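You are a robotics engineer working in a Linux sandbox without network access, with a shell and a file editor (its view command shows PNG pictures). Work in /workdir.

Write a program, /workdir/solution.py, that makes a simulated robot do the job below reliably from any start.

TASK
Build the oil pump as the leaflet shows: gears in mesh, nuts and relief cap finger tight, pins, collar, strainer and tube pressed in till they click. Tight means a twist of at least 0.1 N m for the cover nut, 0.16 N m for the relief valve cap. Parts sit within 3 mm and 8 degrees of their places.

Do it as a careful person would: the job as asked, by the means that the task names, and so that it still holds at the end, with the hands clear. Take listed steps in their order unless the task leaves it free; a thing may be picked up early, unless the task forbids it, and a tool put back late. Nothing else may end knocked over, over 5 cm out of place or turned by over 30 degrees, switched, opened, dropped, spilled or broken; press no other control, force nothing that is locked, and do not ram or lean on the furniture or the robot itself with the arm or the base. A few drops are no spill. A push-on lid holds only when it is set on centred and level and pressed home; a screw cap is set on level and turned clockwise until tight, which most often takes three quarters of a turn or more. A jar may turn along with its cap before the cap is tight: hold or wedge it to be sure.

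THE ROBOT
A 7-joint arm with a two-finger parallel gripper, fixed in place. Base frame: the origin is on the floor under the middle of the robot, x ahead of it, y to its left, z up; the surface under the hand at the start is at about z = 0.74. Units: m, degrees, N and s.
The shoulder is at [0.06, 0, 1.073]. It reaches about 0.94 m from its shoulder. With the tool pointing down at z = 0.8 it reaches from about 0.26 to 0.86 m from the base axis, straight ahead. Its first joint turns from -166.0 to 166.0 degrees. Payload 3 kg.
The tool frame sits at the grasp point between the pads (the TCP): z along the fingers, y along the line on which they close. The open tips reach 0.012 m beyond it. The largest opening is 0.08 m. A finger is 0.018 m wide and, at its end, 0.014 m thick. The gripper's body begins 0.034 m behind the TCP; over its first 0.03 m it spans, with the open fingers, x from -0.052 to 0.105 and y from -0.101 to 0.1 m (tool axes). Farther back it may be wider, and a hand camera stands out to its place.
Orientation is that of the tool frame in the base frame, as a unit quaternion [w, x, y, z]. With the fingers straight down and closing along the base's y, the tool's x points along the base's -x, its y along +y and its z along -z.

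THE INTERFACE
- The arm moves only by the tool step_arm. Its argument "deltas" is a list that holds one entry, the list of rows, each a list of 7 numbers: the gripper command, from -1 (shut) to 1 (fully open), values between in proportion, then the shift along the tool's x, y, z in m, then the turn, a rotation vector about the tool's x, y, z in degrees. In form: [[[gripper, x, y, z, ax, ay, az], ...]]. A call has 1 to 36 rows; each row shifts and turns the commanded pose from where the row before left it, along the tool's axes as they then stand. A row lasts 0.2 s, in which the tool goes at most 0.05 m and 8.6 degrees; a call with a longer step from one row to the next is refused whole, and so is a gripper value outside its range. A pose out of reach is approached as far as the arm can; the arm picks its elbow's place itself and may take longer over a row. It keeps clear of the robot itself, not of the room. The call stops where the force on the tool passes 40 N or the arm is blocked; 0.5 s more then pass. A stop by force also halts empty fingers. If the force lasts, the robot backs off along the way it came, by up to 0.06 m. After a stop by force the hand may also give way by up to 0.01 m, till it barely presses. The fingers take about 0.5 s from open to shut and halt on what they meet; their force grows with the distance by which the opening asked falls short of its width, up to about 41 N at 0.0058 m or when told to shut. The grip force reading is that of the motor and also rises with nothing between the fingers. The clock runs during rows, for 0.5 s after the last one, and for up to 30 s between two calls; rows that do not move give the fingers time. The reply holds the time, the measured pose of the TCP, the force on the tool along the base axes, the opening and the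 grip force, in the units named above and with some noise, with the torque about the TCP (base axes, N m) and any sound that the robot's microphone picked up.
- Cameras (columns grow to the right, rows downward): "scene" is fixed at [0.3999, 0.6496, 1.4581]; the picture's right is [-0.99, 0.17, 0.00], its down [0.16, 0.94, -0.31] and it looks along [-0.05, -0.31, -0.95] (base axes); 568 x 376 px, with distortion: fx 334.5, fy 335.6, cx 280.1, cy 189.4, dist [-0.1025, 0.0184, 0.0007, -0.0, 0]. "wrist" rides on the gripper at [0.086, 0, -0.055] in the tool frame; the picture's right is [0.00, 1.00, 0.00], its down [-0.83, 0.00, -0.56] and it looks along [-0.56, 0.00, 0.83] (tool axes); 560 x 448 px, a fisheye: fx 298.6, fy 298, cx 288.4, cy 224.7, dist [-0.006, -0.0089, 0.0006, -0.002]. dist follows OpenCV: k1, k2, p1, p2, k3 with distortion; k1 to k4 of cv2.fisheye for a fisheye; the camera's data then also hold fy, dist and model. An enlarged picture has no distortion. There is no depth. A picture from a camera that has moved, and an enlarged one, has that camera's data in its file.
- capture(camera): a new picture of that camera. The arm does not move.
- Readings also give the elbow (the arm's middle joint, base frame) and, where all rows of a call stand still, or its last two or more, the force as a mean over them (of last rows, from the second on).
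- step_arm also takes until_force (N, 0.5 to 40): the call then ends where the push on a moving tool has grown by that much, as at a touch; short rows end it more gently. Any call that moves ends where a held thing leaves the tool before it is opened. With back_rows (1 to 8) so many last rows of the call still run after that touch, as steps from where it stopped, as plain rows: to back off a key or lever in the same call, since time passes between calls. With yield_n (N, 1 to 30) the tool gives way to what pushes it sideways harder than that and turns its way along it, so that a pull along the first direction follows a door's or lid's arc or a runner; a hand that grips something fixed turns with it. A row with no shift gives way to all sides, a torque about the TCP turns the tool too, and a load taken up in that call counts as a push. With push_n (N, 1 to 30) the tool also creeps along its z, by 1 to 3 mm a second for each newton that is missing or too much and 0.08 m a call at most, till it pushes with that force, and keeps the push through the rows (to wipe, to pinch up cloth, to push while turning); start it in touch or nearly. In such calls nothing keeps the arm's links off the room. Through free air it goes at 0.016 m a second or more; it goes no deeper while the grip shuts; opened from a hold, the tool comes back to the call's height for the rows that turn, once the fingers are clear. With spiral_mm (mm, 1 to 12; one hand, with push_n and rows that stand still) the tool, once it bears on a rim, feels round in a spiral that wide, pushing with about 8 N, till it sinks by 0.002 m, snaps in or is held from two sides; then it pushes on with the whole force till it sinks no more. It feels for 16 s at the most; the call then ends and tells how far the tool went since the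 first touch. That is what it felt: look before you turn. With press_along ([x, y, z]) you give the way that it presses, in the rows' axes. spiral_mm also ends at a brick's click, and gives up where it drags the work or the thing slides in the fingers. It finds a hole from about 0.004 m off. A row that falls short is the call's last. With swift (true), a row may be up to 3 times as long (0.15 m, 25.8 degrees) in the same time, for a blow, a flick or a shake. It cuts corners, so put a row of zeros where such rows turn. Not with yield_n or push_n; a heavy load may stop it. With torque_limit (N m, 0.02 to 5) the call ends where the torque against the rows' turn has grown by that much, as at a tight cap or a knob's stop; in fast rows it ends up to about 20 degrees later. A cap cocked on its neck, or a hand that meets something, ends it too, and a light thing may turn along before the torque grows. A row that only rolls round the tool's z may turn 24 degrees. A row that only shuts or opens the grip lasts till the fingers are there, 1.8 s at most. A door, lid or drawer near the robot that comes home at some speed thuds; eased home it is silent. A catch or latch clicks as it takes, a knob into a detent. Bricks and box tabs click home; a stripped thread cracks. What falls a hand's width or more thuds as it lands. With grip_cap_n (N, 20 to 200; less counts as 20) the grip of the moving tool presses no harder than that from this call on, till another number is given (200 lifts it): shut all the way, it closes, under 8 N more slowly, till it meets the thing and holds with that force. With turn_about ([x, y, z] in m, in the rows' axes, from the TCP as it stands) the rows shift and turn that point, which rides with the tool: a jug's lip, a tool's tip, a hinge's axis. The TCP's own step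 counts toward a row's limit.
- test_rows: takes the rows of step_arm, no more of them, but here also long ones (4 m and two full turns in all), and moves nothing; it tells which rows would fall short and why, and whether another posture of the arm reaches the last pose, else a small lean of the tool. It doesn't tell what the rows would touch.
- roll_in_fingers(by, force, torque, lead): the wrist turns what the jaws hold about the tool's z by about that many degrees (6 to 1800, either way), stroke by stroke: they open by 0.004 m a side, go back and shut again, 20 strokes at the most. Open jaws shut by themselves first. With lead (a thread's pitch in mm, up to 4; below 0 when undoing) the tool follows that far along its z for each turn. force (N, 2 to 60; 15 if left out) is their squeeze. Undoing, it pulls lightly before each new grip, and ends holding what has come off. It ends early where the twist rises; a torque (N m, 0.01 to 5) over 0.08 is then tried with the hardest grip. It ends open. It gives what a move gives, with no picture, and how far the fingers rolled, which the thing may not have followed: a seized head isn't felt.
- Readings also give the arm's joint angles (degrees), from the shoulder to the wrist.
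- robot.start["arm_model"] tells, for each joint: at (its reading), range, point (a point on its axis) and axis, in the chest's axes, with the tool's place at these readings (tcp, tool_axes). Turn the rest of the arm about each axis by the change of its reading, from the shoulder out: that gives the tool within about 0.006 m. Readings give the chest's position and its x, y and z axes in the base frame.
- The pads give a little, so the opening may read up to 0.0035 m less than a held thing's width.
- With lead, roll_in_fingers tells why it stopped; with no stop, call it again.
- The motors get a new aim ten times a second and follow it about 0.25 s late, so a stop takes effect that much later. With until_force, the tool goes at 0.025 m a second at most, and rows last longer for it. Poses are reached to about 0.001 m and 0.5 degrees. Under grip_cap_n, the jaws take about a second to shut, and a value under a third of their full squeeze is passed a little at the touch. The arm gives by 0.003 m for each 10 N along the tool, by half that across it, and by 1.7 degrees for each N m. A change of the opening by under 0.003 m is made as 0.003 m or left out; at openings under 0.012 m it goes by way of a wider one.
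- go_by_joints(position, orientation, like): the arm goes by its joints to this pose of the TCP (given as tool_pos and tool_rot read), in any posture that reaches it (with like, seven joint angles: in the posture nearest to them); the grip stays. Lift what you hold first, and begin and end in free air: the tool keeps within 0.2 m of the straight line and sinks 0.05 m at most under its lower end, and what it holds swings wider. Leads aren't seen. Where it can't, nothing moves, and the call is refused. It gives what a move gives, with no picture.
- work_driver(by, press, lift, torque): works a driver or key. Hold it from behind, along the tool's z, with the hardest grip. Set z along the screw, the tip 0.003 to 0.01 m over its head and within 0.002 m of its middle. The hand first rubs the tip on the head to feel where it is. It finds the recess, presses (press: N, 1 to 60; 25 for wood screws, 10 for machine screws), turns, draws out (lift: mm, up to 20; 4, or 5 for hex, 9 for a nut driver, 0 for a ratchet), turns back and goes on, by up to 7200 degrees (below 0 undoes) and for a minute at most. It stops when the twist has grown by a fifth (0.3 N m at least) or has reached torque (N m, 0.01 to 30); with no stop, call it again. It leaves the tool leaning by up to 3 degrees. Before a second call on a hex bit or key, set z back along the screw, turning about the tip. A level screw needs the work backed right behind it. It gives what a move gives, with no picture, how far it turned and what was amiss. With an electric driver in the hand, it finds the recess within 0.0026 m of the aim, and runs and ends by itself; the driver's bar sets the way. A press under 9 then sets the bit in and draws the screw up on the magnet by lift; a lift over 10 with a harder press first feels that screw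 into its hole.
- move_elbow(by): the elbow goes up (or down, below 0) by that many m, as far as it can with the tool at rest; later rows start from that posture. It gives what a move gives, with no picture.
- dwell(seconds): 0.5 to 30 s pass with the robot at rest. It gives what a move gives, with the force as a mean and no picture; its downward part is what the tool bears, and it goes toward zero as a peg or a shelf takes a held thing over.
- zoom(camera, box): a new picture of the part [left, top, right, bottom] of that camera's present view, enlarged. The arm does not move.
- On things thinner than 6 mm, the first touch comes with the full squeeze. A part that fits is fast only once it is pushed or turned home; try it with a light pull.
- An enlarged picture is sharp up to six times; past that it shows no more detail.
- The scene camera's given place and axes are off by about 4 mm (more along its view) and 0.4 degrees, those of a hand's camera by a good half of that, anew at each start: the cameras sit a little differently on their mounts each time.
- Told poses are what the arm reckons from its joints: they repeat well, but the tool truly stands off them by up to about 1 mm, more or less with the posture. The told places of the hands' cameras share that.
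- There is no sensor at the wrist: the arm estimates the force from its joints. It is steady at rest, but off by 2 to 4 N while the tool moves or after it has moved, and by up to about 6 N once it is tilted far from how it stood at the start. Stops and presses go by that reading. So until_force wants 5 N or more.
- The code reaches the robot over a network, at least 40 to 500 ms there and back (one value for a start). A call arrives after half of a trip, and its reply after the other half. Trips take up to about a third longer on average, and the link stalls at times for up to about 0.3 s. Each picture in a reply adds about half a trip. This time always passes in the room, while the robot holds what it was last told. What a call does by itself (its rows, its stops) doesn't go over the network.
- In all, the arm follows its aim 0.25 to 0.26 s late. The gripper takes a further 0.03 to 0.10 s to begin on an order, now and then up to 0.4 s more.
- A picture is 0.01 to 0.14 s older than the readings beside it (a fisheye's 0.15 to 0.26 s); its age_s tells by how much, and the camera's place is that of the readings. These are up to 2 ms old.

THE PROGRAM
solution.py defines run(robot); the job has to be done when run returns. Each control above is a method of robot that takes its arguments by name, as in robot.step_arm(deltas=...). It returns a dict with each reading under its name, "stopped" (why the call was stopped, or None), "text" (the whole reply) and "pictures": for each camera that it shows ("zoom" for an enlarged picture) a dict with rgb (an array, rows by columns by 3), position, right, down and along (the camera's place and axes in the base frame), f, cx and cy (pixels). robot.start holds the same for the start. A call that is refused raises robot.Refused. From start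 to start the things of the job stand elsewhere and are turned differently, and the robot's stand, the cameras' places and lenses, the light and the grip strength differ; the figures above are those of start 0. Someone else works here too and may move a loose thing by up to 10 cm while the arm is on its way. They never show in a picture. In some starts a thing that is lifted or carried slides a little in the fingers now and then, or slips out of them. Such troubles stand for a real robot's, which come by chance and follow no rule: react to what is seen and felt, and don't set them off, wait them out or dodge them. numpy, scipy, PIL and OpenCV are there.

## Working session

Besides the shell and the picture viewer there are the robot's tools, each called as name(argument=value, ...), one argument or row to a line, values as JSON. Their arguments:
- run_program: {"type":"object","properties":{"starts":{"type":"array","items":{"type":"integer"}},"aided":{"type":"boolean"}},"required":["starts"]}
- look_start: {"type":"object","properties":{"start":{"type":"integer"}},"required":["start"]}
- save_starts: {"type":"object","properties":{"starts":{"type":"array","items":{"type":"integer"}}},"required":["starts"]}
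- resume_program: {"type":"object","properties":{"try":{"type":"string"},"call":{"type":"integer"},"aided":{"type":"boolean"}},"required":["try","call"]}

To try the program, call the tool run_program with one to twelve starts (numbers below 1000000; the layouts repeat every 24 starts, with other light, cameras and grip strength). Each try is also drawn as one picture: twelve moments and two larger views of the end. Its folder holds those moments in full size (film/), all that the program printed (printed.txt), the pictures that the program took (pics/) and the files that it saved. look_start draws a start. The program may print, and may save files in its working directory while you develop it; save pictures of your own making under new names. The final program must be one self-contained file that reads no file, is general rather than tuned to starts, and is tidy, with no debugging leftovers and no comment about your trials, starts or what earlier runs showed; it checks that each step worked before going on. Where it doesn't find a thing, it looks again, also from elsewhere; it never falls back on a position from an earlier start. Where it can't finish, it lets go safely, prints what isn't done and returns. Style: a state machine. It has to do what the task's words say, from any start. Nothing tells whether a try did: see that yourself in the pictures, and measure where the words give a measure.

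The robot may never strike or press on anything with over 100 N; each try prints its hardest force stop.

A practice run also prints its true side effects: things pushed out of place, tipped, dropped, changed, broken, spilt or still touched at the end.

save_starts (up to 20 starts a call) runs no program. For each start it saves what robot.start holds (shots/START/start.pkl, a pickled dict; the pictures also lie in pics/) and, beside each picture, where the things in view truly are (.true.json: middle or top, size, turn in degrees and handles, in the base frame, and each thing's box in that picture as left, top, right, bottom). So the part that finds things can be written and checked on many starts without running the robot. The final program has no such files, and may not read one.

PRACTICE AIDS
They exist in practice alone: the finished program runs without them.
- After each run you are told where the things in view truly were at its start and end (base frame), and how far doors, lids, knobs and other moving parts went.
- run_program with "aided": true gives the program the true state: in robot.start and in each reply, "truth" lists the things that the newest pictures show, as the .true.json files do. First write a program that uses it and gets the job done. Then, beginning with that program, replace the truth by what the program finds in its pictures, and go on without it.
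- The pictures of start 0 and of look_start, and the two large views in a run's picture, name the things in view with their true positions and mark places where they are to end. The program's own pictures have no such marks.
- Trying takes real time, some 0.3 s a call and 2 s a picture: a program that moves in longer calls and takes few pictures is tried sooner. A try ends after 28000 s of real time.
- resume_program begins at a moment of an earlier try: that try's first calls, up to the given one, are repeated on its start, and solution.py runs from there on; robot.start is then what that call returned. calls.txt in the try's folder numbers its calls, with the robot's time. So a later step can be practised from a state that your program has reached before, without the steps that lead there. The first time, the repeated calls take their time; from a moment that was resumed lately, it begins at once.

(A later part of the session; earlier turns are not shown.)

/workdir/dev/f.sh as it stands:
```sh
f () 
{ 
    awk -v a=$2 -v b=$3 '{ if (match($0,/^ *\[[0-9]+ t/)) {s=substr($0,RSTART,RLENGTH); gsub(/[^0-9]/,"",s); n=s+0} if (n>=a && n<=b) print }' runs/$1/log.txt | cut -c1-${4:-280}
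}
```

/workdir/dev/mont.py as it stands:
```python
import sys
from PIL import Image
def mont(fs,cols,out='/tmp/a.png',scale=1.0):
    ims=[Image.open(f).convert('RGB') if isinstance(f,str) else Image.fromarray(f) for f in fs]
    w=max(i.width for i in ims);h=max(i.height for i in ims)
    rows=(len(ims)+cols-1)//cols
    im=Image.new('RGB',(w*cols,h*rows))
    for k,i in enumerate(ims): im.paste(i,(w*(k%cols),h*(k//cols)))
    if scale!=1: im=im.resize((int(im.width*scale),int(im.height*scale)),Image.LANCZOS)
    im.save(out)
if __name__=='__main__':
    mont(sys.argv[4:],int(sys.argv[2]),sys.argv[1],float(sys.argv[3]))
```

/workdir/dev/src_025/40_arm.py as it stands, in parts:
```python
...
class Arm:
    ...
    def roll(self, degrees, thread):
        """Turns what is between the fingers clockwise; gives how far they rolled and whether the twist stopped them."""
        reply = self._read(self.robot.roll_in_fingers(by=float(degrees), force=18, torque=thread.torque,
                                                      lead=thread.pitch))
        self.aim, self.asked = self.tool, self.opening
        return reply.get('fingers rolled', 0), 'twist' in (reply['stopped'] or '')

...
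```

View /tmp/m.png

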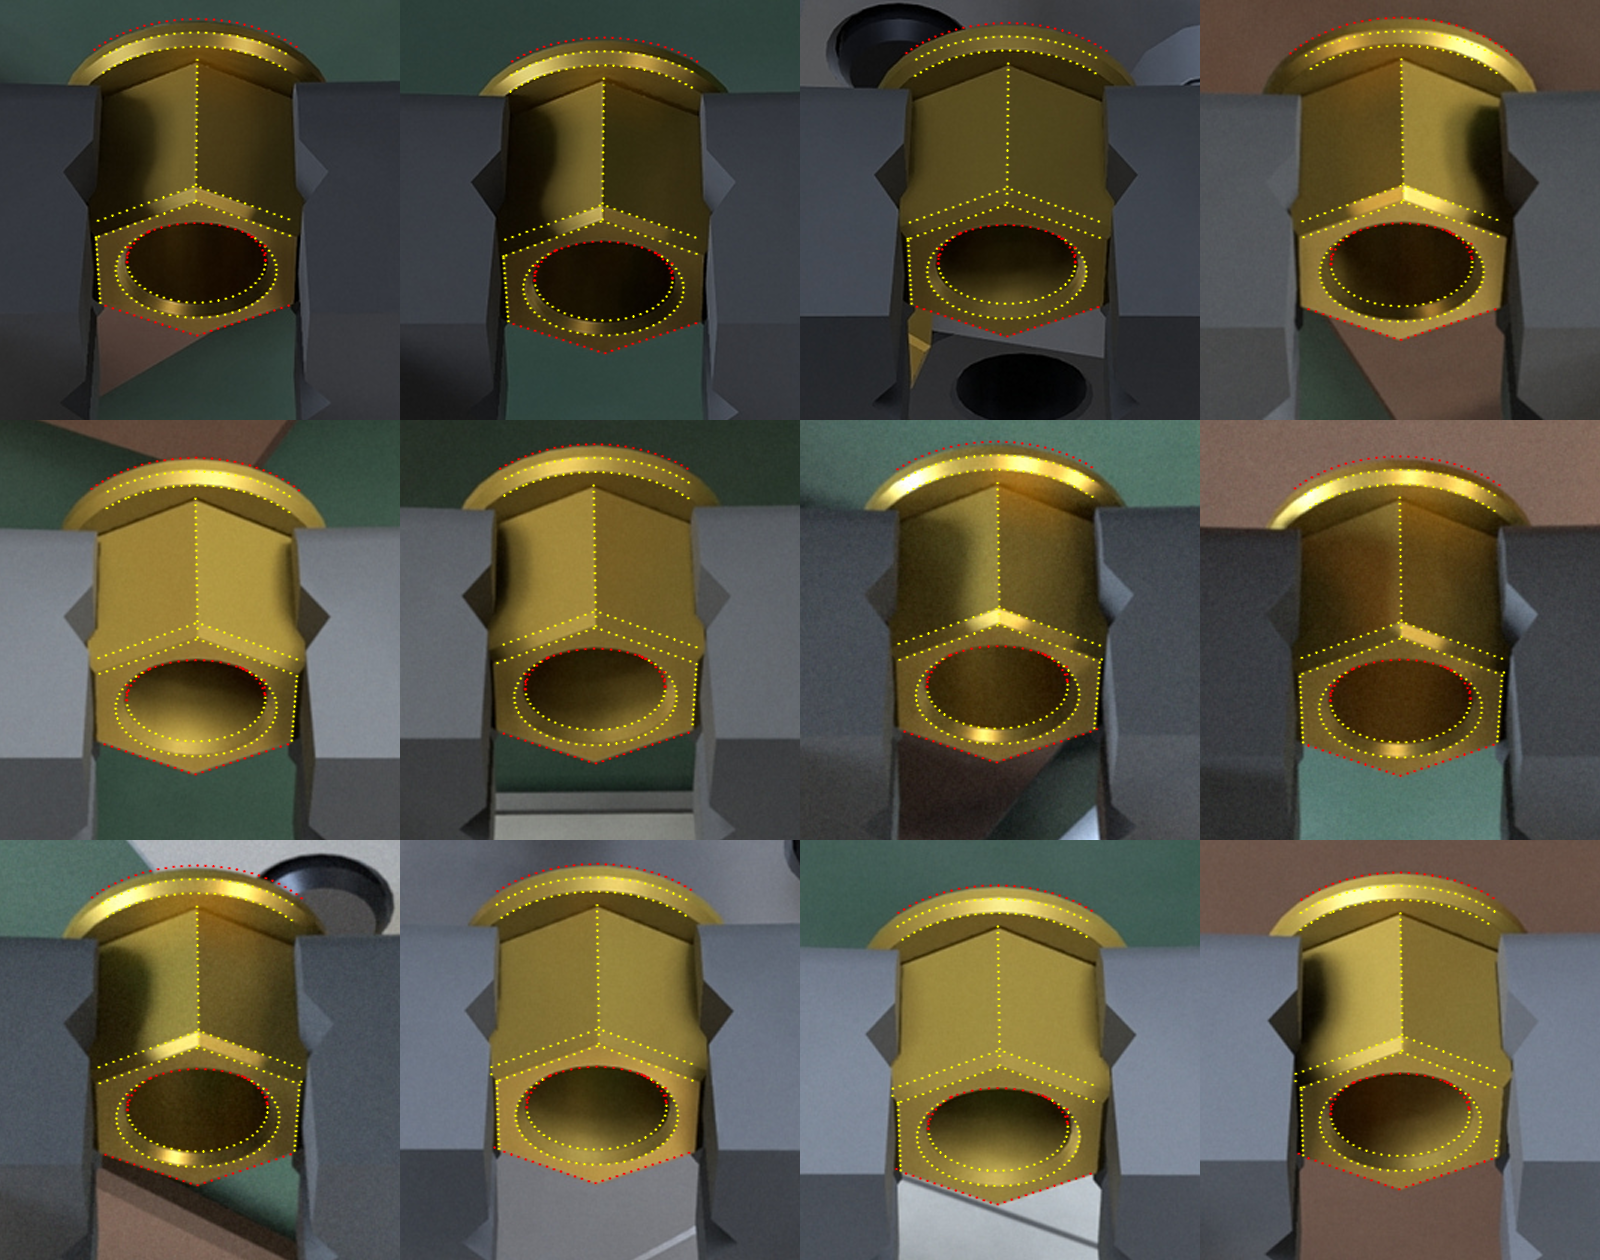

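```bash
cd /workdir; python3 dev/sumlog.py 025 | grep -v "inspect" | cut -c1-200
```

```text
== 025_start0
[113 t172] measure pin q 0.56 [54.87  0.04 34.75] home 34 yaw 0.3 truth [424. 432. 785.] yaw 163.0 tilt 3 {'foot_top_z': [0.774, 0.796]}
[113 t172] measure pin q 0.47 [55.   -0.   35.36] home 34 yaw 0.1 truth [424. 432. 785.] yaw 163.0 tilt 3 {'foot_top_z': [0.774, 0.796]}
[113 t172] measure pin q 0.87 [54.98 -0.02 39.27] home 34 yaw 0.5 truth [424. 432. 785.] yaw 163.0 tilt 3 {'foot_top_z': [0.774, 0.796]}
[182 t245] grasp TROUBLE the fingers missed the pin
[187 t250] step 1 approach -> SEARCH cpu 0.3
[248 t314] step 1 search -> CHOOSE cpu 5.3
[248 t314] step 1 choose -> APPROACH cpu 0.1 pin q0.78 at [164.7 815.  746.7] lean 90.2 SHIFT joints [ 79.  71.   5.  55.  12.  39. -46.]
[471 t590] spiral p [385.2 469.4 810.7] F [0.  0.  2.6] M [-0.0
[647 t1398] spiral p [416.2 536.5 810.4] F [1.6 0.7 7.9] M [0.03
[647 t1398] inserted spring to 38.6 at [-2.19  1.38]
[652 t1411] measure spring q 0.57 [-24.99  68.05  35.99] home 36 yaw -0.9 truth [416. 536. 791.] yaw 61.0 tilt 0 {'foot_top_z': [0.776, 0.806]}
[652 t1411] measure spring q 0.71 [-25.    68.05  39.51] home 36 yaw 0.6 truth [416. 536. 791.] yaw 61.0 tilt 0 {'foot_top_z': [0.776, 0.806]}
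[652 t1411] measure spring q 0.80 [-25.01  67.98  33.21] home 36 yaw -0.4 truth [416. 536. 791.] yaw 61.0 tilt 0 {'foot_top_z': [0.776, 0.806]}
[688 t1548] measure cap q 0.96 [-25.05  68.2   48.73] home 47.5 yaw -21.2 truth [416. 536. 800.] yaw -6.0 tilt 0 {'foot_top_z': [0.788, 0.812]}
[716 t1581] measure sprocket q 0.69 [-19.82   0.16  71.2 ] home 71.2 yaw 5.5 truth [371. 484. 819.] yaw 92.0 tilt 0 {'foot_top_z': [0.811, 0.828]}
[814 t1692] step 16 choose -> APPROACH cpu 0.2 strainer q0.91 at [732.1 510.6 760.7] lean 76.2 SHIFT joints [32. 68.  8. 59. 19. 39. 24.]
[895 t1788] step 17 choose -> FINISH cpu 0.0
END fitted 17 real 3237 cpu 117
step times [230, 178, 68, 55, 33, 42, 179, 187, 188, 188, 30, 40, 131, 33, 39, 71, 96]
== 025_start1
[115 t204] step 1 choose -> APPROACH cpu 0.3 pin q0.76 at [211.4 688.8 755.6] lean 90.2 SHIFT joints [77. 53. -0. 85. -0. 42. 75.]
[365 t576] spiral p [355.4 556.7 817. ] F [-0.9 -0.7  8. ] M [ 
[365 t576] inserted nut to 59.4 at [ 2.69 -0.89]
[491 t1392] inserted nut to 60.7 at [ 0.46 -1.94]
[551 t1632] measure spring q 0.86 [-24.95  68.08  33.51] home 36 yaw -0.7 truth [377. 471. 791.] yaw 105.0 tilt 0 {'foot_top_z': [0.776, 0.806]}
[623 t1831] inserted sprocket to 70.9 at [ 0.25 -1.1 ]
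[628 t1840] measure sprocket q 0.61 [-19.86  -0.07  71.77] home 71.2 yaw 2.1 truth [426. 521. 819.] yaw -136.0 tilt 1 {'foot_top_z': [0.81, 0.828]}
[779 t2063] step 17 choose -> FINISH cpu 0.0
END fitted 17 real 3655 cpu 106
step times [204, 106, 85, 37, 73, 42, 200, 197, 418, 199, 36, 36, 167, 42, 50, 83, 88]
== 025_start2
[121 t201] grasp TROUBLE the fingers missed the pin
[126 t206] step 1 approach -> SEARCH cpu 0.3
[133 t216] step 1 search -> CHOOSE cpu 0.7
[180 t284] measure pin q 0.51 [-55.1   -0.05  34.19] home 34 yaw 0.4 truth [500. 527. 785.] yaw 11.0 tilt 177 {'foot_top_z': [0.774, 0.796]}
[180 t284] measure pin q 0.58 [-55.03  -0.01  35.26] home 34 yaw -0.3 truth [500. 527. 785.] yaw 11.0 tilt 177 {'foot_top_z': [0.774, 0.796]}
[180 t284] measure pin q 0.84 [-55.05   0.    41.61] home 34 yaw 0.6 truth [500. 527. 785.] yaw 11.0 tilt 177 {'foot_top_z': [0.774, 0.796]}
   [292 t415.9] step_arm 2 p [534.1 458.8 808.7] F [ 0.  -0.7  3.7] M [ 0.01 -0.27  0.01] w 0.0 g 0 stopped in row 2: the force on the tool passed its limit at 40 N (the readings are from af {'heard':
[324 t454] step 4 choose -> APPROACH cpu 0.3 drive gear q0.68 at [452.7 699.  760.3] lean 109.4 SHIFT joints [  65.   66.   -3.   62.   -9.   45. -124.]
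   [333 t469.2] step_arm 2 p [423.2 690.2 802.4] F [-0.9  0.7  1.2] M [-0.1  -0.18 -0.07] w 0.0 g 25 stopped in row 2: the held thing left the tool; the commanded pose is now the measured one
[335 t470] grasp TROUBLE the drive gear slipped out of the fingers
[337 t473] step 4 recover -> SEARCH cpu 0.0
[341 t477] step 4 search -> CHOOSE cpu 1.0
[341 t477] step 4 choose -> APPROACH cpu 0.2 drive gear q0.59 at [441.8 710.1 765.4] lean 90.1 SHIFT joints [ 63.  68.   0.  51.   0.  60. -44.]
[366 t512] step 4 approach -> SEARCH cpu 0.4
[373 t521] step 4 search -> CHOOSE cpu 2.0
[420 t590] measure drive gear q 0.64 [-20.14  -0.03   8.45] home 7.7 yaw -0.6 truth [515. 496. 793.] yaw 43.0 tilt 0 {'foot_top_z': [0.748, 0.838]}
[442 t617] spiral p [524.9 476.2 811.8] F [-2.2 -1.3  5.2] M [-
[449 t634] measure cover q 0.60 [ 0.06 -0.15 44.05] home 43.8 yaw 0.2 truth [524. 477. 797.] yaw -65.0 tilt 0 {'foot_top_z': [0.784, 0.81]}
[500 t851] inserted nut to 60.5 at [0.34 1.18]
[534 t1059] spiral p [529.2 536.7 817.2] F [-0.1  0.6  7.3] M [-
[534 t1059] inserted nut to 58.9 at [-0.44  3.23]
[639 t1554] spiral p [575.3 528.5 810.5] F [-2.4 -0.7  6.2] M [-
   [882 t1969.1] step_arm 4 p [586.1 291.1 830.7] F [-0.1  0.9  0.6] M [-0.05 -0.08 -0.04] w 67.8 g 0  {'out of reach, approached as far as the arm can': 'row 4 (row 4: the arm is stretched; short by 
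[882 t1969] approach TROUBLE there is no clear way for the arm
[919 t2016] step 17 choose -> FINISH cpu 0.0
END fitted 17 real 3495 cpu 117
step times [186, 163, 71, 34, 137, 45, 190, 206, 205, 262, 65, 32, 132, 67, 69, 75, 77]
== 025_start7
[114 t178] step 1 choose -> APPROACH cpu 0.5 pin q0.65 at [117.5 406.9 747.3] lean 90.2 SHIFT joints [  82.   23.   -0.  151.   -0.    7. -113.]
[181 t262] measure pin q 0.56 [-55.16  -0.04  33.37] home 34 yaw 0.9 truth [444. 538. 785.] yaw 82.0 tilt 179 {'foot_top_z': [0.774, 0.796]}
[181 t262] measure pin q 0.61 [-55.07  -0.03  33.64] home 34 yaw 0.3 truth [444. 538. 785.] yaw 82.0 tilt 179 {'foot_top_z': [0.774, 0.796]}
[181 t262] measure pin q 0.78 [-54.99  -0.14  37.44] home 34 yaw -0.1 truth [444. 538. 785.] yaw 82.0 tilt 179 {'foot_top_z': [0.774, 0.796]}
   [500 t1280.1] go_by_joints  p [486.5 323.2 849.2] F [-2.1  4.8 -0.4] M [-0.41 -0.08 -0.04] w 0.0 g 28 the held thing left the tool; the commanded pose is now the measured one
[500 t1280] align TROUBLE the arm was stopped on its way
[502 t1282] step 9 recover -> SEARCH cpu 0.0
[509 t1290] step 9 search -> CHOOSE cpu 1.2
[682 t1951] grasp TROUBLE the fingers missed the collar
[687 t1956] step 14 approach -> SEARCH cpu 0.3
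[694 t1963] step 14 search -> CHOOSE cpu 0.8
[731 t2004] step 15 choose -> APPROACH cpu 0.2 tube q0.81 at [485.7 405.7 752.6] lean 93.1 SHIFT joints [ 28.  39.  17. 124.  22.   5. -63.]
[870 t2172] step 17 choose -> FINISH cpu 0.0
END fitted 17 real 4090 cpu 114
step times [178, 142, 68, 36, 31, 34, 173, 393, 209, 446, 32, 29, 136, 32, 65, 94, 74]
```

```bash
cd /workdir; for s in 0 1 2 7; do echo == $s; grep "roll_in\|screw ->" runs/025_start$s/log.txt | sed -e "s/'force': 18, //; s/, 'lead': 1.2*5*//; s/roll_in_fingers//; s/ F \[[^]]*\]//; s/p \[[0-9. ]* \([0-9]*\.[0-9 ]*\)\]/z \1/" | sed -e "s/the twist at the wrist rose to the torque asked for/TWIST/; s/'torque'/t/; s/'fingers rolled'/rolled/" | cut -c1-170; done | head -150
```

```text
== 0
   [504 t698.6]   {'by': 1800.0, t: 0.15} z 812.7 M [ 0.05  0.13 -0.12] w 21.6 g 0  {rolled: 1160.0, 'strokes': 7}
   [505 t772.1]   {'by': 1594.599210957821, t: 0.15} z 809.5 M [ 0.04  0.21 -0.06] w 21.6 g 0 TWIST {rolled: 1006.0, 'strokes': 8}
   [506 t782.7]   {'by': 588.599210957821, t: 0.15} z 809.5 M [ 0.1   0.04 -0.02] w 21.6 g 0 TWIST {rolled: 1.0, 'strokes': 2}
[507 t784] step 6 screw -> CHECK cpu 0.2 
   [533 t871.1]   {'by': 1800.0, t: 0.15} z 814.  M [-0.13 -0.03 -0.02] w 21.6 g 0  {rolled: 1040.0, 'strokes': 7}
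   [534 t938.6]   {'by': 1646.7793514596806, t: 0.15} z 812.6 M [ 0.14  0.12 -0.05] w 21.6 g 0  {rolled: 1080.0, 'strokes': 7}
   [535 t958.8]   {'by': 566.7793514596806, t: 0.15} z 812.8 M [-0.07  0.16 -0.01] w 21.4 g 0 TWIST {rolled: 42.0, 'strokes': 2}
   [536 t969.3]   {'by': 524.7793514596806, t: 0.15} z 812.9 M [ 0.06  0.11 -0.03] w 21.5 g 0 TWIST {rolled: 2.0, 'strokes': 2}
[537 t971] step 7 screw -> CHECK cpu 0.2 
   [563 t1060.0]   {'by': 1800.0, t: 0.15} z 813.6 M [-0.08  0.2   0.  ] w 21.6 g 0  {rolled: 1050.0, 'strokes': 7}
   [564 t1127.4]   {'by': 1686.8176345741144, t: 0.15} z 809.8 M [-0.16  0.09 -0.12] w 21.6 g 0  {rolled: 1080.0, 'strokes': 7}
   [565 t1147.2]   {'by': 606.8176345741144, t: 0.15} z 809.7 M [-0.23 -0.05 -0.03] w 21.6 g 0 TWIST {rolled: 32.0, 'strokes': 2}
   [566 t1158.0]   {'by': 574.8176345741144, t: 0.15} z 809.7 M [-0.15  0.09  0.11] w 21.7 g 0 TWIST {rolled: 2.0, 'strokes': 2}
[567 t1159] step 8 screw -> CHECK cpu 0.2 
   [593 t1247.2]   {'by': 1800.0, t: 0.15} z 813.8 M [-0.11  0.18  0.02] w 21.6 g 0  {rolled: 1050.0, 'strokes': 7}
   [594 t1315.1]   {'by': 1634.0863112282482, t: 0.15} z 810.8 M [-0.16  0.18 -0.02] w 21.6 g 0  {rolled: 1080.0, 'strokes': 7}
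   [595 t1335.5]   {'by': 554.0863112282482, t: 0.15} z 811.1 M [-0.05  0.14 -0.11] w 21.6 g 0 TWIST {rolled: 31.0, 'strokes': 2}
   [596 t1346.1]   {'by': 523.0863112282482, t: 0.15} z 811.2 M [-0.14  0.17 -0.01] w 21.6 g 0 TWIST {rolled: 2.0, 'strokes': 2}
[597 t1348] step 9 screw -> CHECK cpu 0.3 
   [685 t1510.2]   {'by': 1800.0, t: 0.25} z 811.2 M [-0.22  0.09 -0.08] w 45.8 g 0  {rolled: 1030.0, 'strokes': 7}
   [686 t1534.6]   {'by': 995.6220072682092, t: 0.25} z 811.1 M [-0.21  0.26  0.03] w 46.4 g 0 TWIST {rolled: 134.0, 'strokes': 3}
   [687 t1546.3]   {'by': 861.6220072682092, t: 0.25} z 811.  M [-0.09  0.12  0.05] w 47.0 g 0 TWIST {rolled: 1.0, 'strokes': 2}
[688 t1548] step 12 screw -> CHECK cpu 0.2 
== 1
   [374 t648.8]   {'by': 1800.0, t: 0.15} z 812.8 M [0.07 0.01 0.17] w 21.6 g 0  {rolled: 1080.0, 'strokes': 7}
   [375 t715.8]   {'by': 1068.227133624273, t: 0.15} z 809.  M [ 0.13 -0.03  0.07] w 21.6 g 0  {rolled: 1068.0, 'strokes': 7}
[376 t718] step 6 screw -> CHECK cpu 0.2 
   [382 t744.2]   {'by': 472.591581647192, t: 0.15} z 810.1 M [ 0.21 -0.01  0.06] w 21.6 g 0 TWIST {rolled: 12.0, 'strokes': 2}
[383 t746] step 6 screw -> CHECK cpu 0.0 
   [411 t850.2]   {'by': 1800.0, t: 0.15} z 812.7 M [0.03 0.1  0.04] w 21.6 g 0  {rolled: 1150.0, 'strokes': 7}
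   [412 t929.8]   {'by': 1540.5821132680321, t: 0.15} z 808.8 M [-0.03 -0.08  0.04] w 21.2 g 0 TWIST {rolled: 1007.0, 'strokes': 9}
   [413 t940.6]   {'by': 533.5821132680321, t: 0.15} z 808.9 M [ 0.16 -0.18  0.06] w 21.6 g 0 TWIST {rolled: 2.0, 'strokes': 2}
[414 t942] step 7 screw -> CHECK cpu 0.2 
   [440 t1045.2]   {'by': 1800.0, t: 0.15} z 812.7 M [0.12 0.   0.04] w 21.6 g 0  {rolled: 1230.0, 'strokes': 8}
   [441 t1124.3]   {'by': 1385.0975832362465, t: 0.15} z 811.3 M [0.02 0.03 0.11] w 21.2 g 0 TWIST {rolled: 929.0, 'strokes': 9}
   [442 t1145.6]   {'by': 456.09758323624646, t: 0.15} z 811.2 M [-0.09  0.02  0.01] w 21.6 g 0 TWIST {rolled: 61.0, 'strokes': 4}
   [443 t1170.6]   {'by': 395.09758323624646, t: 0.15} z 810.8 M [ 0.12 -0.01  0.11] w 21.6 g 0 TWIST {rolled: 145.0, 'strokes': 4}
   [444 t1192.0]   {'by': 250.09758323624646, t: 0.15} z 811.  M [0.01 0.14 0.2 ] w 21.6 g 0  {rolled: 250.0, 'strokes': 3}
[445 t1194] step 8 screw -> CHECK cpu 0.3 
   [451 t1230.6]   {'by': 396.2465210119685, t: 0.15} z 808.9 M [-0.02 -0.25  0.07] w 22.7 g 0  {rolled: 396.0, 'strokes': 3}
[452 t1232] step 8 screw -> CHECK cpu 0.0 
   [458 t1268.7]   {'by': 430.14852512157677, t: 0.15} z 809.  M [ 0.02 -0.05  0.06] w 22.7 g 0 TWIST {rolled: 71.0, 'strokes': 4}
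   [459 t1289.8]   {'by': 359.14852512157677, t: 0.15} z 809.  M [ 0.23 -0.1   0.11] w 21.6 g 0 TWIST {rolled: 61.0, 'strokes': 4}
   [460 t1320.6]   {'by': 298.14852512157677, t: 0.15} z 809.4 M [ 0.08 -0.18  0.13] w 20.9 g 0 TWIST {rolled: 123.0, 'strokes': 5}
   [461 t1339.5]   {'by': 175.14852512157677, t: 0.15} z 809.5 M [ 0.17 -0.03  0.02] w 21.6 g 0  {rolled: 175.0, 'strokes': 3}
[462 t1341] step 8 screw -> CHECK cpu 0.2 
   [468 t1359.2]   {'by': 312.75955884187215, t: 0.15} z 808.6 M [0.07 0.08 0.29] w 21.6 g 0 TWIST {rolled: 2.0, 'strokes': 2}
[469 t1361] step 8 screw -> CHECK cpu 0.0 
   [497 t1468.1]   {'by': 1800.0, t: 0.15} z 813.4 M [ 0.13 -0.06  0.2 ] w 21.6 g 0  {rolled: 1180.0, 'strokes': 8}
   [498 t1547.5]   {'by': 1355.2189381733228, t: 0.15} z 809.5 M [ 0.07 -0.15  0.04] w 21.2 g 0 TWIST {rolled: 980.0, 'strokes': 9}
   [499 t1558.4]   {'by': 375.21893817332284, t: 0.15} z 809.7 M [0.06 0.06 0.05] w 21.6 g 0 TWIST {rolled: 2.0, 'strokes': 2}
[500 t1560] step 9 screw -> CHECK cpu 0.3 
   [597 t1760.8]   {'by': 1800.0, t: 0.25} z 811.2 M [0.15 0.05 0.07] w 46.1 g 0  {rolled: 1040.0, 'strokes': 7}
   [598 t1785.3]   {'by': 817.4862182299194, t: 0.25} z 810.7 M [0.11 0.05 0.11] w 46.4 g 0 TWIST {rolled: 135.0, 'strokes': 3}
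   [599 t1797.3]   {'by': 682.4862182299194, t: 0.25} z 810.7 M [ 0.11 -0.04  0.01] w 47.2 g 0 TWIST {rolled: 1.0, 'strokes': 2}
[600 t1799] step 12 screw -> CHECK cpu 0.2 
== 2
   [476 t732.8]   {'by': 1800.0, t: 0.15} z 814.4 M [-0.2  -0.26  0.05] w 21.7 g 0  {rolled: 1140.0, 'strokes': 7}
   [477 t812.2]   {'by': 1597.2904886159045, t: 0.15} z 813.6 M [-0.12 -0.23 -0.05] w 21.1 g 0 TWIST {rolled: 1032.0, 'strokes': 9}
   [478 t823.6]   {'by': 565.2904886159045, t: 0.15} z 813.6 M [ 0.17 -0.12  0.01] w 20.6 g 0 TWIST {rolled: 2.0, 'strokes': 2}
[479 t825] step 6 screw -> CHECK cpu 0.2 
   [506 t925.6]   {'by': 1800.0, t: 0.15} z 813.2 M [-0.03 -0.36  0.04] w 21.7 g 0  {rolled: 1140.0, 'strokes': 7}
   [507 t998.1]   {'by': 1339.798114598886, t: 0.15} z 811.8 M [-0.24 -0.3  -0.09] w 21.6 g 0 TWIST {rolled: 1007.0, 'strokes': 8}
   [508 t1019.0]   {'by': 332.79811459888606, t: 0.15} z 812.6 M [-0.17 -0.16 -0.17] w 21.1 g 0 TWIST {rolled: 63.0, 'strokes': 4}
   [509 t1029.6]   {'by': 269.79811459888606, t: 0.15} z 812.7 M [-0.02 -0.27 -0.17] w 21.5 g 0 TWIST {rolled: 2.0, 'strokes': 2}
[510 t1031] step 7 screw -> CHECK cpu 0.2 
   [543 t1138.4]   {'by': 1800.0, t: 0.15} z 812.7 M [ 0.04 -0.23  0.07] w 21.6 g 0  {rolled: 1180.0, 'strokes': 8}
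   [544 t1193.8]   {'by': 817.885721044669, t: 0.15} z 811.2 M [ 0.05 -0.06 -0.06] w 21.6 g 0  {rolled: 818.0, 'strokes': 6}
[545 t1195] step 8 screw -> CHECK cpu 0.2 
   [551 t1224.0]   {'by': 618.7964530793311, t: 0.15} z 810.  M [ 0.22 -0.34  0.02] w 21.7 g 0 TWIST {rolled: 163.0, 'strokes': 3}
   [552 t1234.7]   {'by': 455.79645307933106, t: 0.15} z 810.1 M [0.02 0.01 0.1 ] w 21.7 g 0 TWIST {rolled: 1.0, 'strokes': 2}
[553 t1236] step 8 screw -> CHECK cpu 0.1 
   [581 t1339.1]   {'by': 1800.0, t: 0.15} z 813.6 M [-0.09 -0.14 -0.04] w 21.7 g 0  {rolled: 1160.0, 'strokes': 7}
   [582 t1411.6]   {'by': 1330.5353108637682, t: 0.15} z 811.7 M [-0.07 -0.29  0.01] w 21.7 g 0 TWIST {rolled: 1007.0, 'strokes': 8}
   [583 t1448.7]   {'by': 323.53531086376825, t: 0.15} z 811.7 M [-0.11 -0.18 -0.06] w 21.1 g 0  {rolled: 324.0, 'strokes': 5}
[584 t1450] step 9 screw -> CHECK cpu 0.3 
   [590 t1486.0]   {'by': 427.1011052764793, t: 0.15} z 810.  M [-0.09 -0.43 -0.05] w 23.4 g 0 TWIST {rolled: 90.0, 'strokes': 5}
   [591 t1496.6]   {'by': 337.1011052764793, t: 0.15} z 810.  M [-0.27 -0.44  0.12] w 21.7 g 0 TWIST {rolled: 1.0, 'strokes': 2}
[592 t1498] step 9 screw -> CHECK cpu 0.1 
   [695 t1689.2]   {'by': 1800.0, t: 0.25} z 813.1 M [-0.03 -0.36  0.14] w 45.9 g 0  {rolled: 1040.0, 'strokes': 7}
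   [696 t1713.3]   {'by': 1046.9174714968822, t: 0.25} z 812.6 M [-0.01 -0.16  0.08] w 45.7 g 0 TWIST {rolled: 135.0, 'strokes': 3}
   [697 t1725.0]   {'by': 911.9174714968822, t: 0.25} z 812.4 M [-0.02 -0.14 -0.01] w 45.7 g 0 TWIST {rolled: 0.0, 'strokes': 2}
[698 t1726] step 12 screw -> CHECK cpu 0.2 
== 7
   [402 t573.3]   {'by': 1800.0, t: 0.15} z 814.3 M [0.05 0.19 0.05] w 21.8 g 0  {rolled: 1060.0, 'strokes': 7}
   [403 t640.6]   {'by': 1638.0536957683685, t: 0.15} z 811.1 M [-0.01  0.08  0.28] w 21.8 g 0  {rolled: 1080.0, 'strokes': 7}
   [404 t659.7]   {'by': 558.0536957683685, t: 0.15} z 811.8 M [-0.07  0.13 -0.16] w 21.8 g 0 TWIST {rolled: 21.0, 'strokes': 2}
[405 t661] step 6 screw -> CHECK cpu 0.2 
   [431 t747.5]   {'by': 1800.0, t: 0.15} z 814.1 M [ 0.13  0.19 -0.17] w 21.8 g 0  {rolled: 1050.0, 'strokes': 7}
   [432 t814.3]   {'by': 1688.5799743600342, t: 0.15} z 811.  M [0.34 0.28 0.07] w 21.8 g 0  {rolled: 1080.0, 'strokes': 7}
   [433 t834.8]   {'by': 608.5799743600342, t: 0.15} z 811.  M [-0.06  0.5   0.06] w 21.8 g 0 TWIST {rolled: 32.0, 'strokes': 2}
   [434 t858.7]   {'by': 576.5799743600342, t: 0.15} z 811.  M [-0.23  0.05  0.01] w 21.8 g 0 TWIST {rolled: 122.0, 'strokes': 5}
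   [435 t880.3]   {'by': 454.57997436003416, t: 0.15} z 811.5 M [0.14 0.21 0.01] w 21.8 g 0 TWIST {rolled: 61.0, 'strokes': 3}
   [436 t910.4]   {'by': 393.57997436003416, t: 0.15} z 812.  M [-0.05  0.4  -0.03] w 22.2 g 0 TWIST {rolled: 123.0, 'strokes': 6}
   [437 t939.2]   {'by': 270.57997436003416, t: 0.15} z 812.9 M [ 0.07  0.08 -0.02] w 21.5 g 0 TWIST {rolled: 61.0, 'strokes': 4}
   [438 t975.5]   {'by': 209.57997436003416, t: 0.15} z 812.7 M [-0.09  0.04 -0.01] w 21.1 g 0  {rolled: 210.0, 'strokes': 6}
[439 t977] step 7 screw -> CHECK cpu 0.4 
   [445 t1004.8]   {'by': 422.86771777289914, t: 0.15} z 808.9 M [ 0.1   0.05 -0.08] w 23.7 g 0 TWIST {rolled: 80.0, 'strokes': 4}
   [446 t1034.8]   {'by': 342.86771777289914, t: 0.15} z 808.2 M [0.28 0.14 0.16] w 20.7 g 0  {rolled: 343.0, 'strokes': 3}
[447 t1036] step 7 screw -> CHECK cpu 0.1 
   [453 t1052.9]   {'by': 440.1421674649341, t: 0.15} z 809.7 M [ 0.18 -0.12  0.15] w 22.6 g 0 TWIST {rolled: 12.0, 'strokes': 2}
[454 t1054] step 7 screw -> CHECK cpu 0.0 
   [480 t1141.0]   {'by': 1800.0, t: 0.15} z 813.9 M [-0.16  0.33  0.01] w 21.8 g 0  {rolled: 1090.0, 'strokes': 7}
   [481 t1207.8]   {'by': 1595.1463919416638, t: 0.15} z 810.  M [0.18 0.21 0.05] w 21.8 g 0  {rolled: 1080.0, 'strokes': 7}
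   [482 t1230.2]   {'by': 515.1463919416638, t: 0.15} z 809.9 M [0.08 0.31 0.11] w 21.8 g 0 TWIST {rolled: 64.0, 'strokes': 3}
   [483 t1251.1]   {'by': 451.14639194166375, t: 0.15} z 810.1 M [ 0.21  0.09 -0.04] w 21.5 g 0 TWIST {rolled: 61.0, 'strokes': 4}
   [484 t1261.7]   {'by': 390.14639194166375, t: 0.15} z 810.2 M [0.04 0.26 0.06] w 21.8 g 0 TWIST {rolled: 2.0, 'strokes': 2}
[485 t1263] step 8 screw -> CHECK cpu 0.3 
   [532 t1374.8]   {'by': 1800.0, t: 0.15} z 813.9 M [-0.17  0.28  0.24] w 21.8 g 0  {rolled: 1040.0, 'strokes': 7}
   [533 t1441.5]   {'by': 1794.2392254733254, t: 0.15} z 810.4 M [0.09 0.23 0.17] w 21.8 g 0  {rolled: 1080.0, 'strokes': 7}
   [534 t1461.7]   {'by': 714.2392254733254, t: 0.15} z 810.6 M [ 0.05  0.23 -0.03] w 21.8 g 0 TWIST {rolled: 41.0, 'strokes': 2}
   [535 t1482.3]   {'by': 673.2392254733254, t: 0.15} z 810.3 M [-0.09  0.17  0.03] w 21.8 g 0 TWIST {rolled: 58.0, 'strokes': 4}
   [536 t1514.4]   {'by': 615.2392254733254, t: 0.15} z 810.5 M [ 0.17  0.1  -0.07] w 21.8 g 0 TWIST {rolled: 123.0, 'strokes': 5}
   [537 t1535.0]   {'by': 492.2392254733254, t: 0.15} z 810.2 M [0.   0.3  0.07] w 21.8 g 0 TWIST {rolled: 61.0, 'strokes': 4}
   [538 t1549.0]   {'by': 431.2392254733254, t: 0.15} z 810.2 M [ 0.05  0.24 -0.13] w 20.7 g 0 TWIST {rolled: 64.0, 'strokes': 3}
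   [539 t1577.3]   {'by': 367.2392254733254, t: 0.15} z 810.7 M [-0.02  0.26 -0.02] w 21.5 g 0 TWIST {rolled: 64.0, 'strokes': 4}
[540 t1579] step 9 screw -> CHECK cpu 0.4 
   [546 t1605.3]   {'by': 521.0197635265672, t: 0.15} z 809.5 M [-0.03  0.33  0.07] w 21.5 g 0 TWIST {rolled: 61.0, 'strokes': 4}
   [547 t1639.7]   {'by': 460.0197635265672, t: 0.15} z 808.9 M [0.11 0.24 0.03] w 21.1 g 0  {rolled: 460.0, 'strokes': 4}
[548 t1641] step 9 screw -> CHECK cpu 0.1 
   [554 t1675.8]   {'by': 437.3570468142266, t: 0.15} z 809.1 M [-0.03  0.05 -0.06] w 23.7 g 0 TWIST {rolled: 80.0, 'strokes': 4}
   [555 t1697.3]   {'by': 357.3570468142266, t: 0.15} z 809.2 M [0.   0.1  0.09] w 21.8 g 0 TWIST {rolled: 61.0, 'strokes': 4}
   [556 t1707.8]   {'by': 296.3570468142266, t: 0.15} z 809.2 M [0.02 0.08 0.05] w 21.8 g 0 TWIST {rolled: 1.0, 'strokes': 2}
[557 t1709] step 9 screw -> CHECK cpu 0.1 
   [638 t1858.5]   {'by': 1800.0, t: 0.25} z 812.1 M [ 0.07  0.2  -0.01] w 45.9 g 0  {rolled: 940.0, 'strokes': 6}
   [639 t1892.7]   {'by': 936.0559515339207, t: 0.25} z 812.2 M [0.   0.08 0.03] w 46.6 g 0 TWIST {rolled: 234.0, 'strokes': 4}
   [640 t1904.4]   {'by': 702.0559515339207, t: 0.25} z 812.1 M [0.03 0.29 0.06] w 47.4 g 0 TWIST {rolled: 1.0, 'strokes': 2}
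[641 t1906] step 12 screw -> CHECK cpu 0.1 
```

```bash
cd /workdir; . dev/f.sh; f 025_start2 856 895 260; f 025_start0 170 250 200 | grep -v "^      [a-z]* .*q0"
```

```text
[858 t1938] step 15 insert -> CHECK cpu 0.0 
 measure tube q 0.79 [24.99 68.03 28.8 ] home 28 yaw 0.1 truth: none
[860 t1939] step 16 check -> CHOOSE cpu 0.2 
[860 t1939] step 16 choose -> APPROACH cpu 0.2 strainer q0.83 at [725.8 405.4 765.4] lean 69.0 STAND joints [ 29.  65.   0.  59.   0.  56. -81.]
 sight strainer q0.83 at [725.8 405.4 765.4] lean 69.0 -> strainer q0.86 at [721.8 404.1 765.5] lean 69.4 truth: none
[864 t1944] step 16 approach -> GRASP cpu 0.4 
 inspect strainer support 0.9381941652194498 moved [-1.33  0.63  2.08] turned [-0.28  1.37 -1.35] centre in tool [-30.47   0.8   16.51] world [720.52 404.97 793.17] lean 68.0 truth: none
[871 t1954] step 16 grasp -> SET_DOWN cpu 0.5 
 inspect strainer support 0.9791768680560473 moved [-0.38 -0.34  0.59] turned [ 0.06 -0.68  0.29] centre in tool [-30.85   0.46  17.11] world [572.07 254.51 807.03] lean 0.8 truth: none
   [882 t1969.1] step_arm 4 {} p [586.1 291.1 830.7] F [-0.1  0.9  0.6] M [-0.05 -0.08 -0.04] w 67.8 g 0  {'out of reach, approached as far as the arm can': 'row 4 (row 4: the arm is stretched; short by 0.006 m and 0.0 degrees)'}
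[882 t1969] step 16 set_down -> CHOOSE cpu 0.7 
[882 t1969] step 16 choose -> APPROACH cpu 0.1 strainer q1.00 at [571.8 253.8 782.5] lean 0.1 FIT joints [  26.   27.    0.  122.    0.   31. -124.]
[882 t1969] approach TROUBLE there is no clear way for the arm
[884 t1972] step 16 recover -> CHOOSE cpu 0.0 
[884 t1972] step 16 choose -> APPROACH cpu 0.1 strainer q1.00 at [571.8 253.8 782.5] lean 0.1 FIT joints [  26.   27.    0.  122.    0.   31. -124.]
 sight strainer q1.00 at [571.8 253.8 782.5] lean 0.1 -> strainer q0.88 at [573.2 254.4 782.5] lean 0.2 truth: none
[887 t1976] step 16 approach -> GRASP cpu 0.3 
 inspect strainer support 0.8672241132013319 moved [-0.41 -0.11 -0.38] turned [-0.05 -0.28  0.47] centre in tool [-0.12 -0.16 38.78] world [572.84 254.63 812.65] lean 0.2 truth: none
[894 t1985] step 16 grasp -> ALIGN cpu 0.5 
 body True [0.23 0.8  0.  ] 0.04 support 0.66
 inspect strainer support 0.8229076437164324 moved [ 0.01 -0.02  0.  ] turned [ 0.01  0.06 -0.  ] centre in tool [-0.11 -0.18 38.78] world [465.08 449.58 839.14] lean 0.2 truth: none
[170 t229] step 0 press -> CHECK cpu 0.0 
 measure pin q 0.94 [54.96 -0.08 33.9 ] home 34 yaw 0.3 truth [424. 431. 785.] yaw 163.0 tilt 0 {'foot_top_z': [0.774, 0.796]}
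[172 t230] step 1 check -> CHOOSE cpu 0.3 
[172 t230] step 1 choose -> APPROACH cpu 0.6 pin q0.73 at [115.  797.  746.5] lean 90.3 STAND joints [ 98.  67. -11.  65. -29.  39.  88.]
 sight pin q0.73 at [115.  797.  746.5] lean 90.3 -> pin q0.77 at [114.4 796.7 746.6] lean 89.7 truth [115. 796. 746.] yaw -63.0 tilt 90 {'foot_top_z': [0.74, 0.752]}
[176 t237] step 1 approach -> GRASP cpu 0.5 
[182 t245] grasp TROUBLE the fingers missed the pin
[184 t248] step 1 recover -> CHOOSE cpu 0.0 
[184 t248] step 1 choose -> APPROACH cpu 0.2 pin q0.73 at [114.4 796.7 746.6] lean 89.7 STAND joints [ 98.  67. -11.  65. -29.  39.  88.]
 sight pin q0.73 at [114.4 796.7 746.6] lean 89.7 -> None truth [165. 814. 746.] yaw -62.0 tilt 90 {'foot_top_z': [0.738, 0.754]}
[187 t250] step 1 approach -> SEARCH cpu 0.3 
[248 t314] step 1 search -> CHOOSE cpu 5.3 
      missing []
[248 t314] step 1 choose -> APPROACH cpu 0.1 pin q0.78 at [164.7 815.  746.7] lean 90.2 SHIFT joints [ 79.  71.   5.  55.  12.  39. -46.]
 sight pin q0.78 at [164.7 815.  746.7] lean 90.2 -> pin q0.85 at [164.3 814.6 746.7] lean 89.5 truth [165. 814. 746.] yaw -62.0 tilt 90 {'foot_top_z': [0.738, 0.754]}
```

```bash
cd /workdir; ls runs/025_start0/v01[89]* runs/025_start0/v02[0-4]* | tr '\n' ' '; python3 dev/mont.py /tmp/m.png 3 0.9 $(ls runs/025_start0/v018[7-9]* runs/025_start0/v019* | head -3)
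```

```text
runs/025_start0/v0187.jpg runs/025_start0/v0191.jpg runs/025_start0/v0194.jpg runs/025_start0/v0197.jpg runs/025_start0/v0200.jpg runs/025_start0/v0203.jpg runs/025_start0/v0206.jpg runs/025_start0/v0209.jpg runs/025_start0/v0212.jpg runs/025_start0/v0215.jpg runs/025_start0/v0218.jpg runs/025_start0/v0221.jpg runs/025_start0/v0224.jpg runs/025_start0/v0227.jpg runs/025_start0/v0230.jpg runs/025_start0/v0233.jpg runs/025_start0/v0236.jpg runs/025_start0/v0239.jpg runs/025_start0/v0242.jpg runs/025_start0/v0245.jpg runs/025_start0/v0248.jpg 
```

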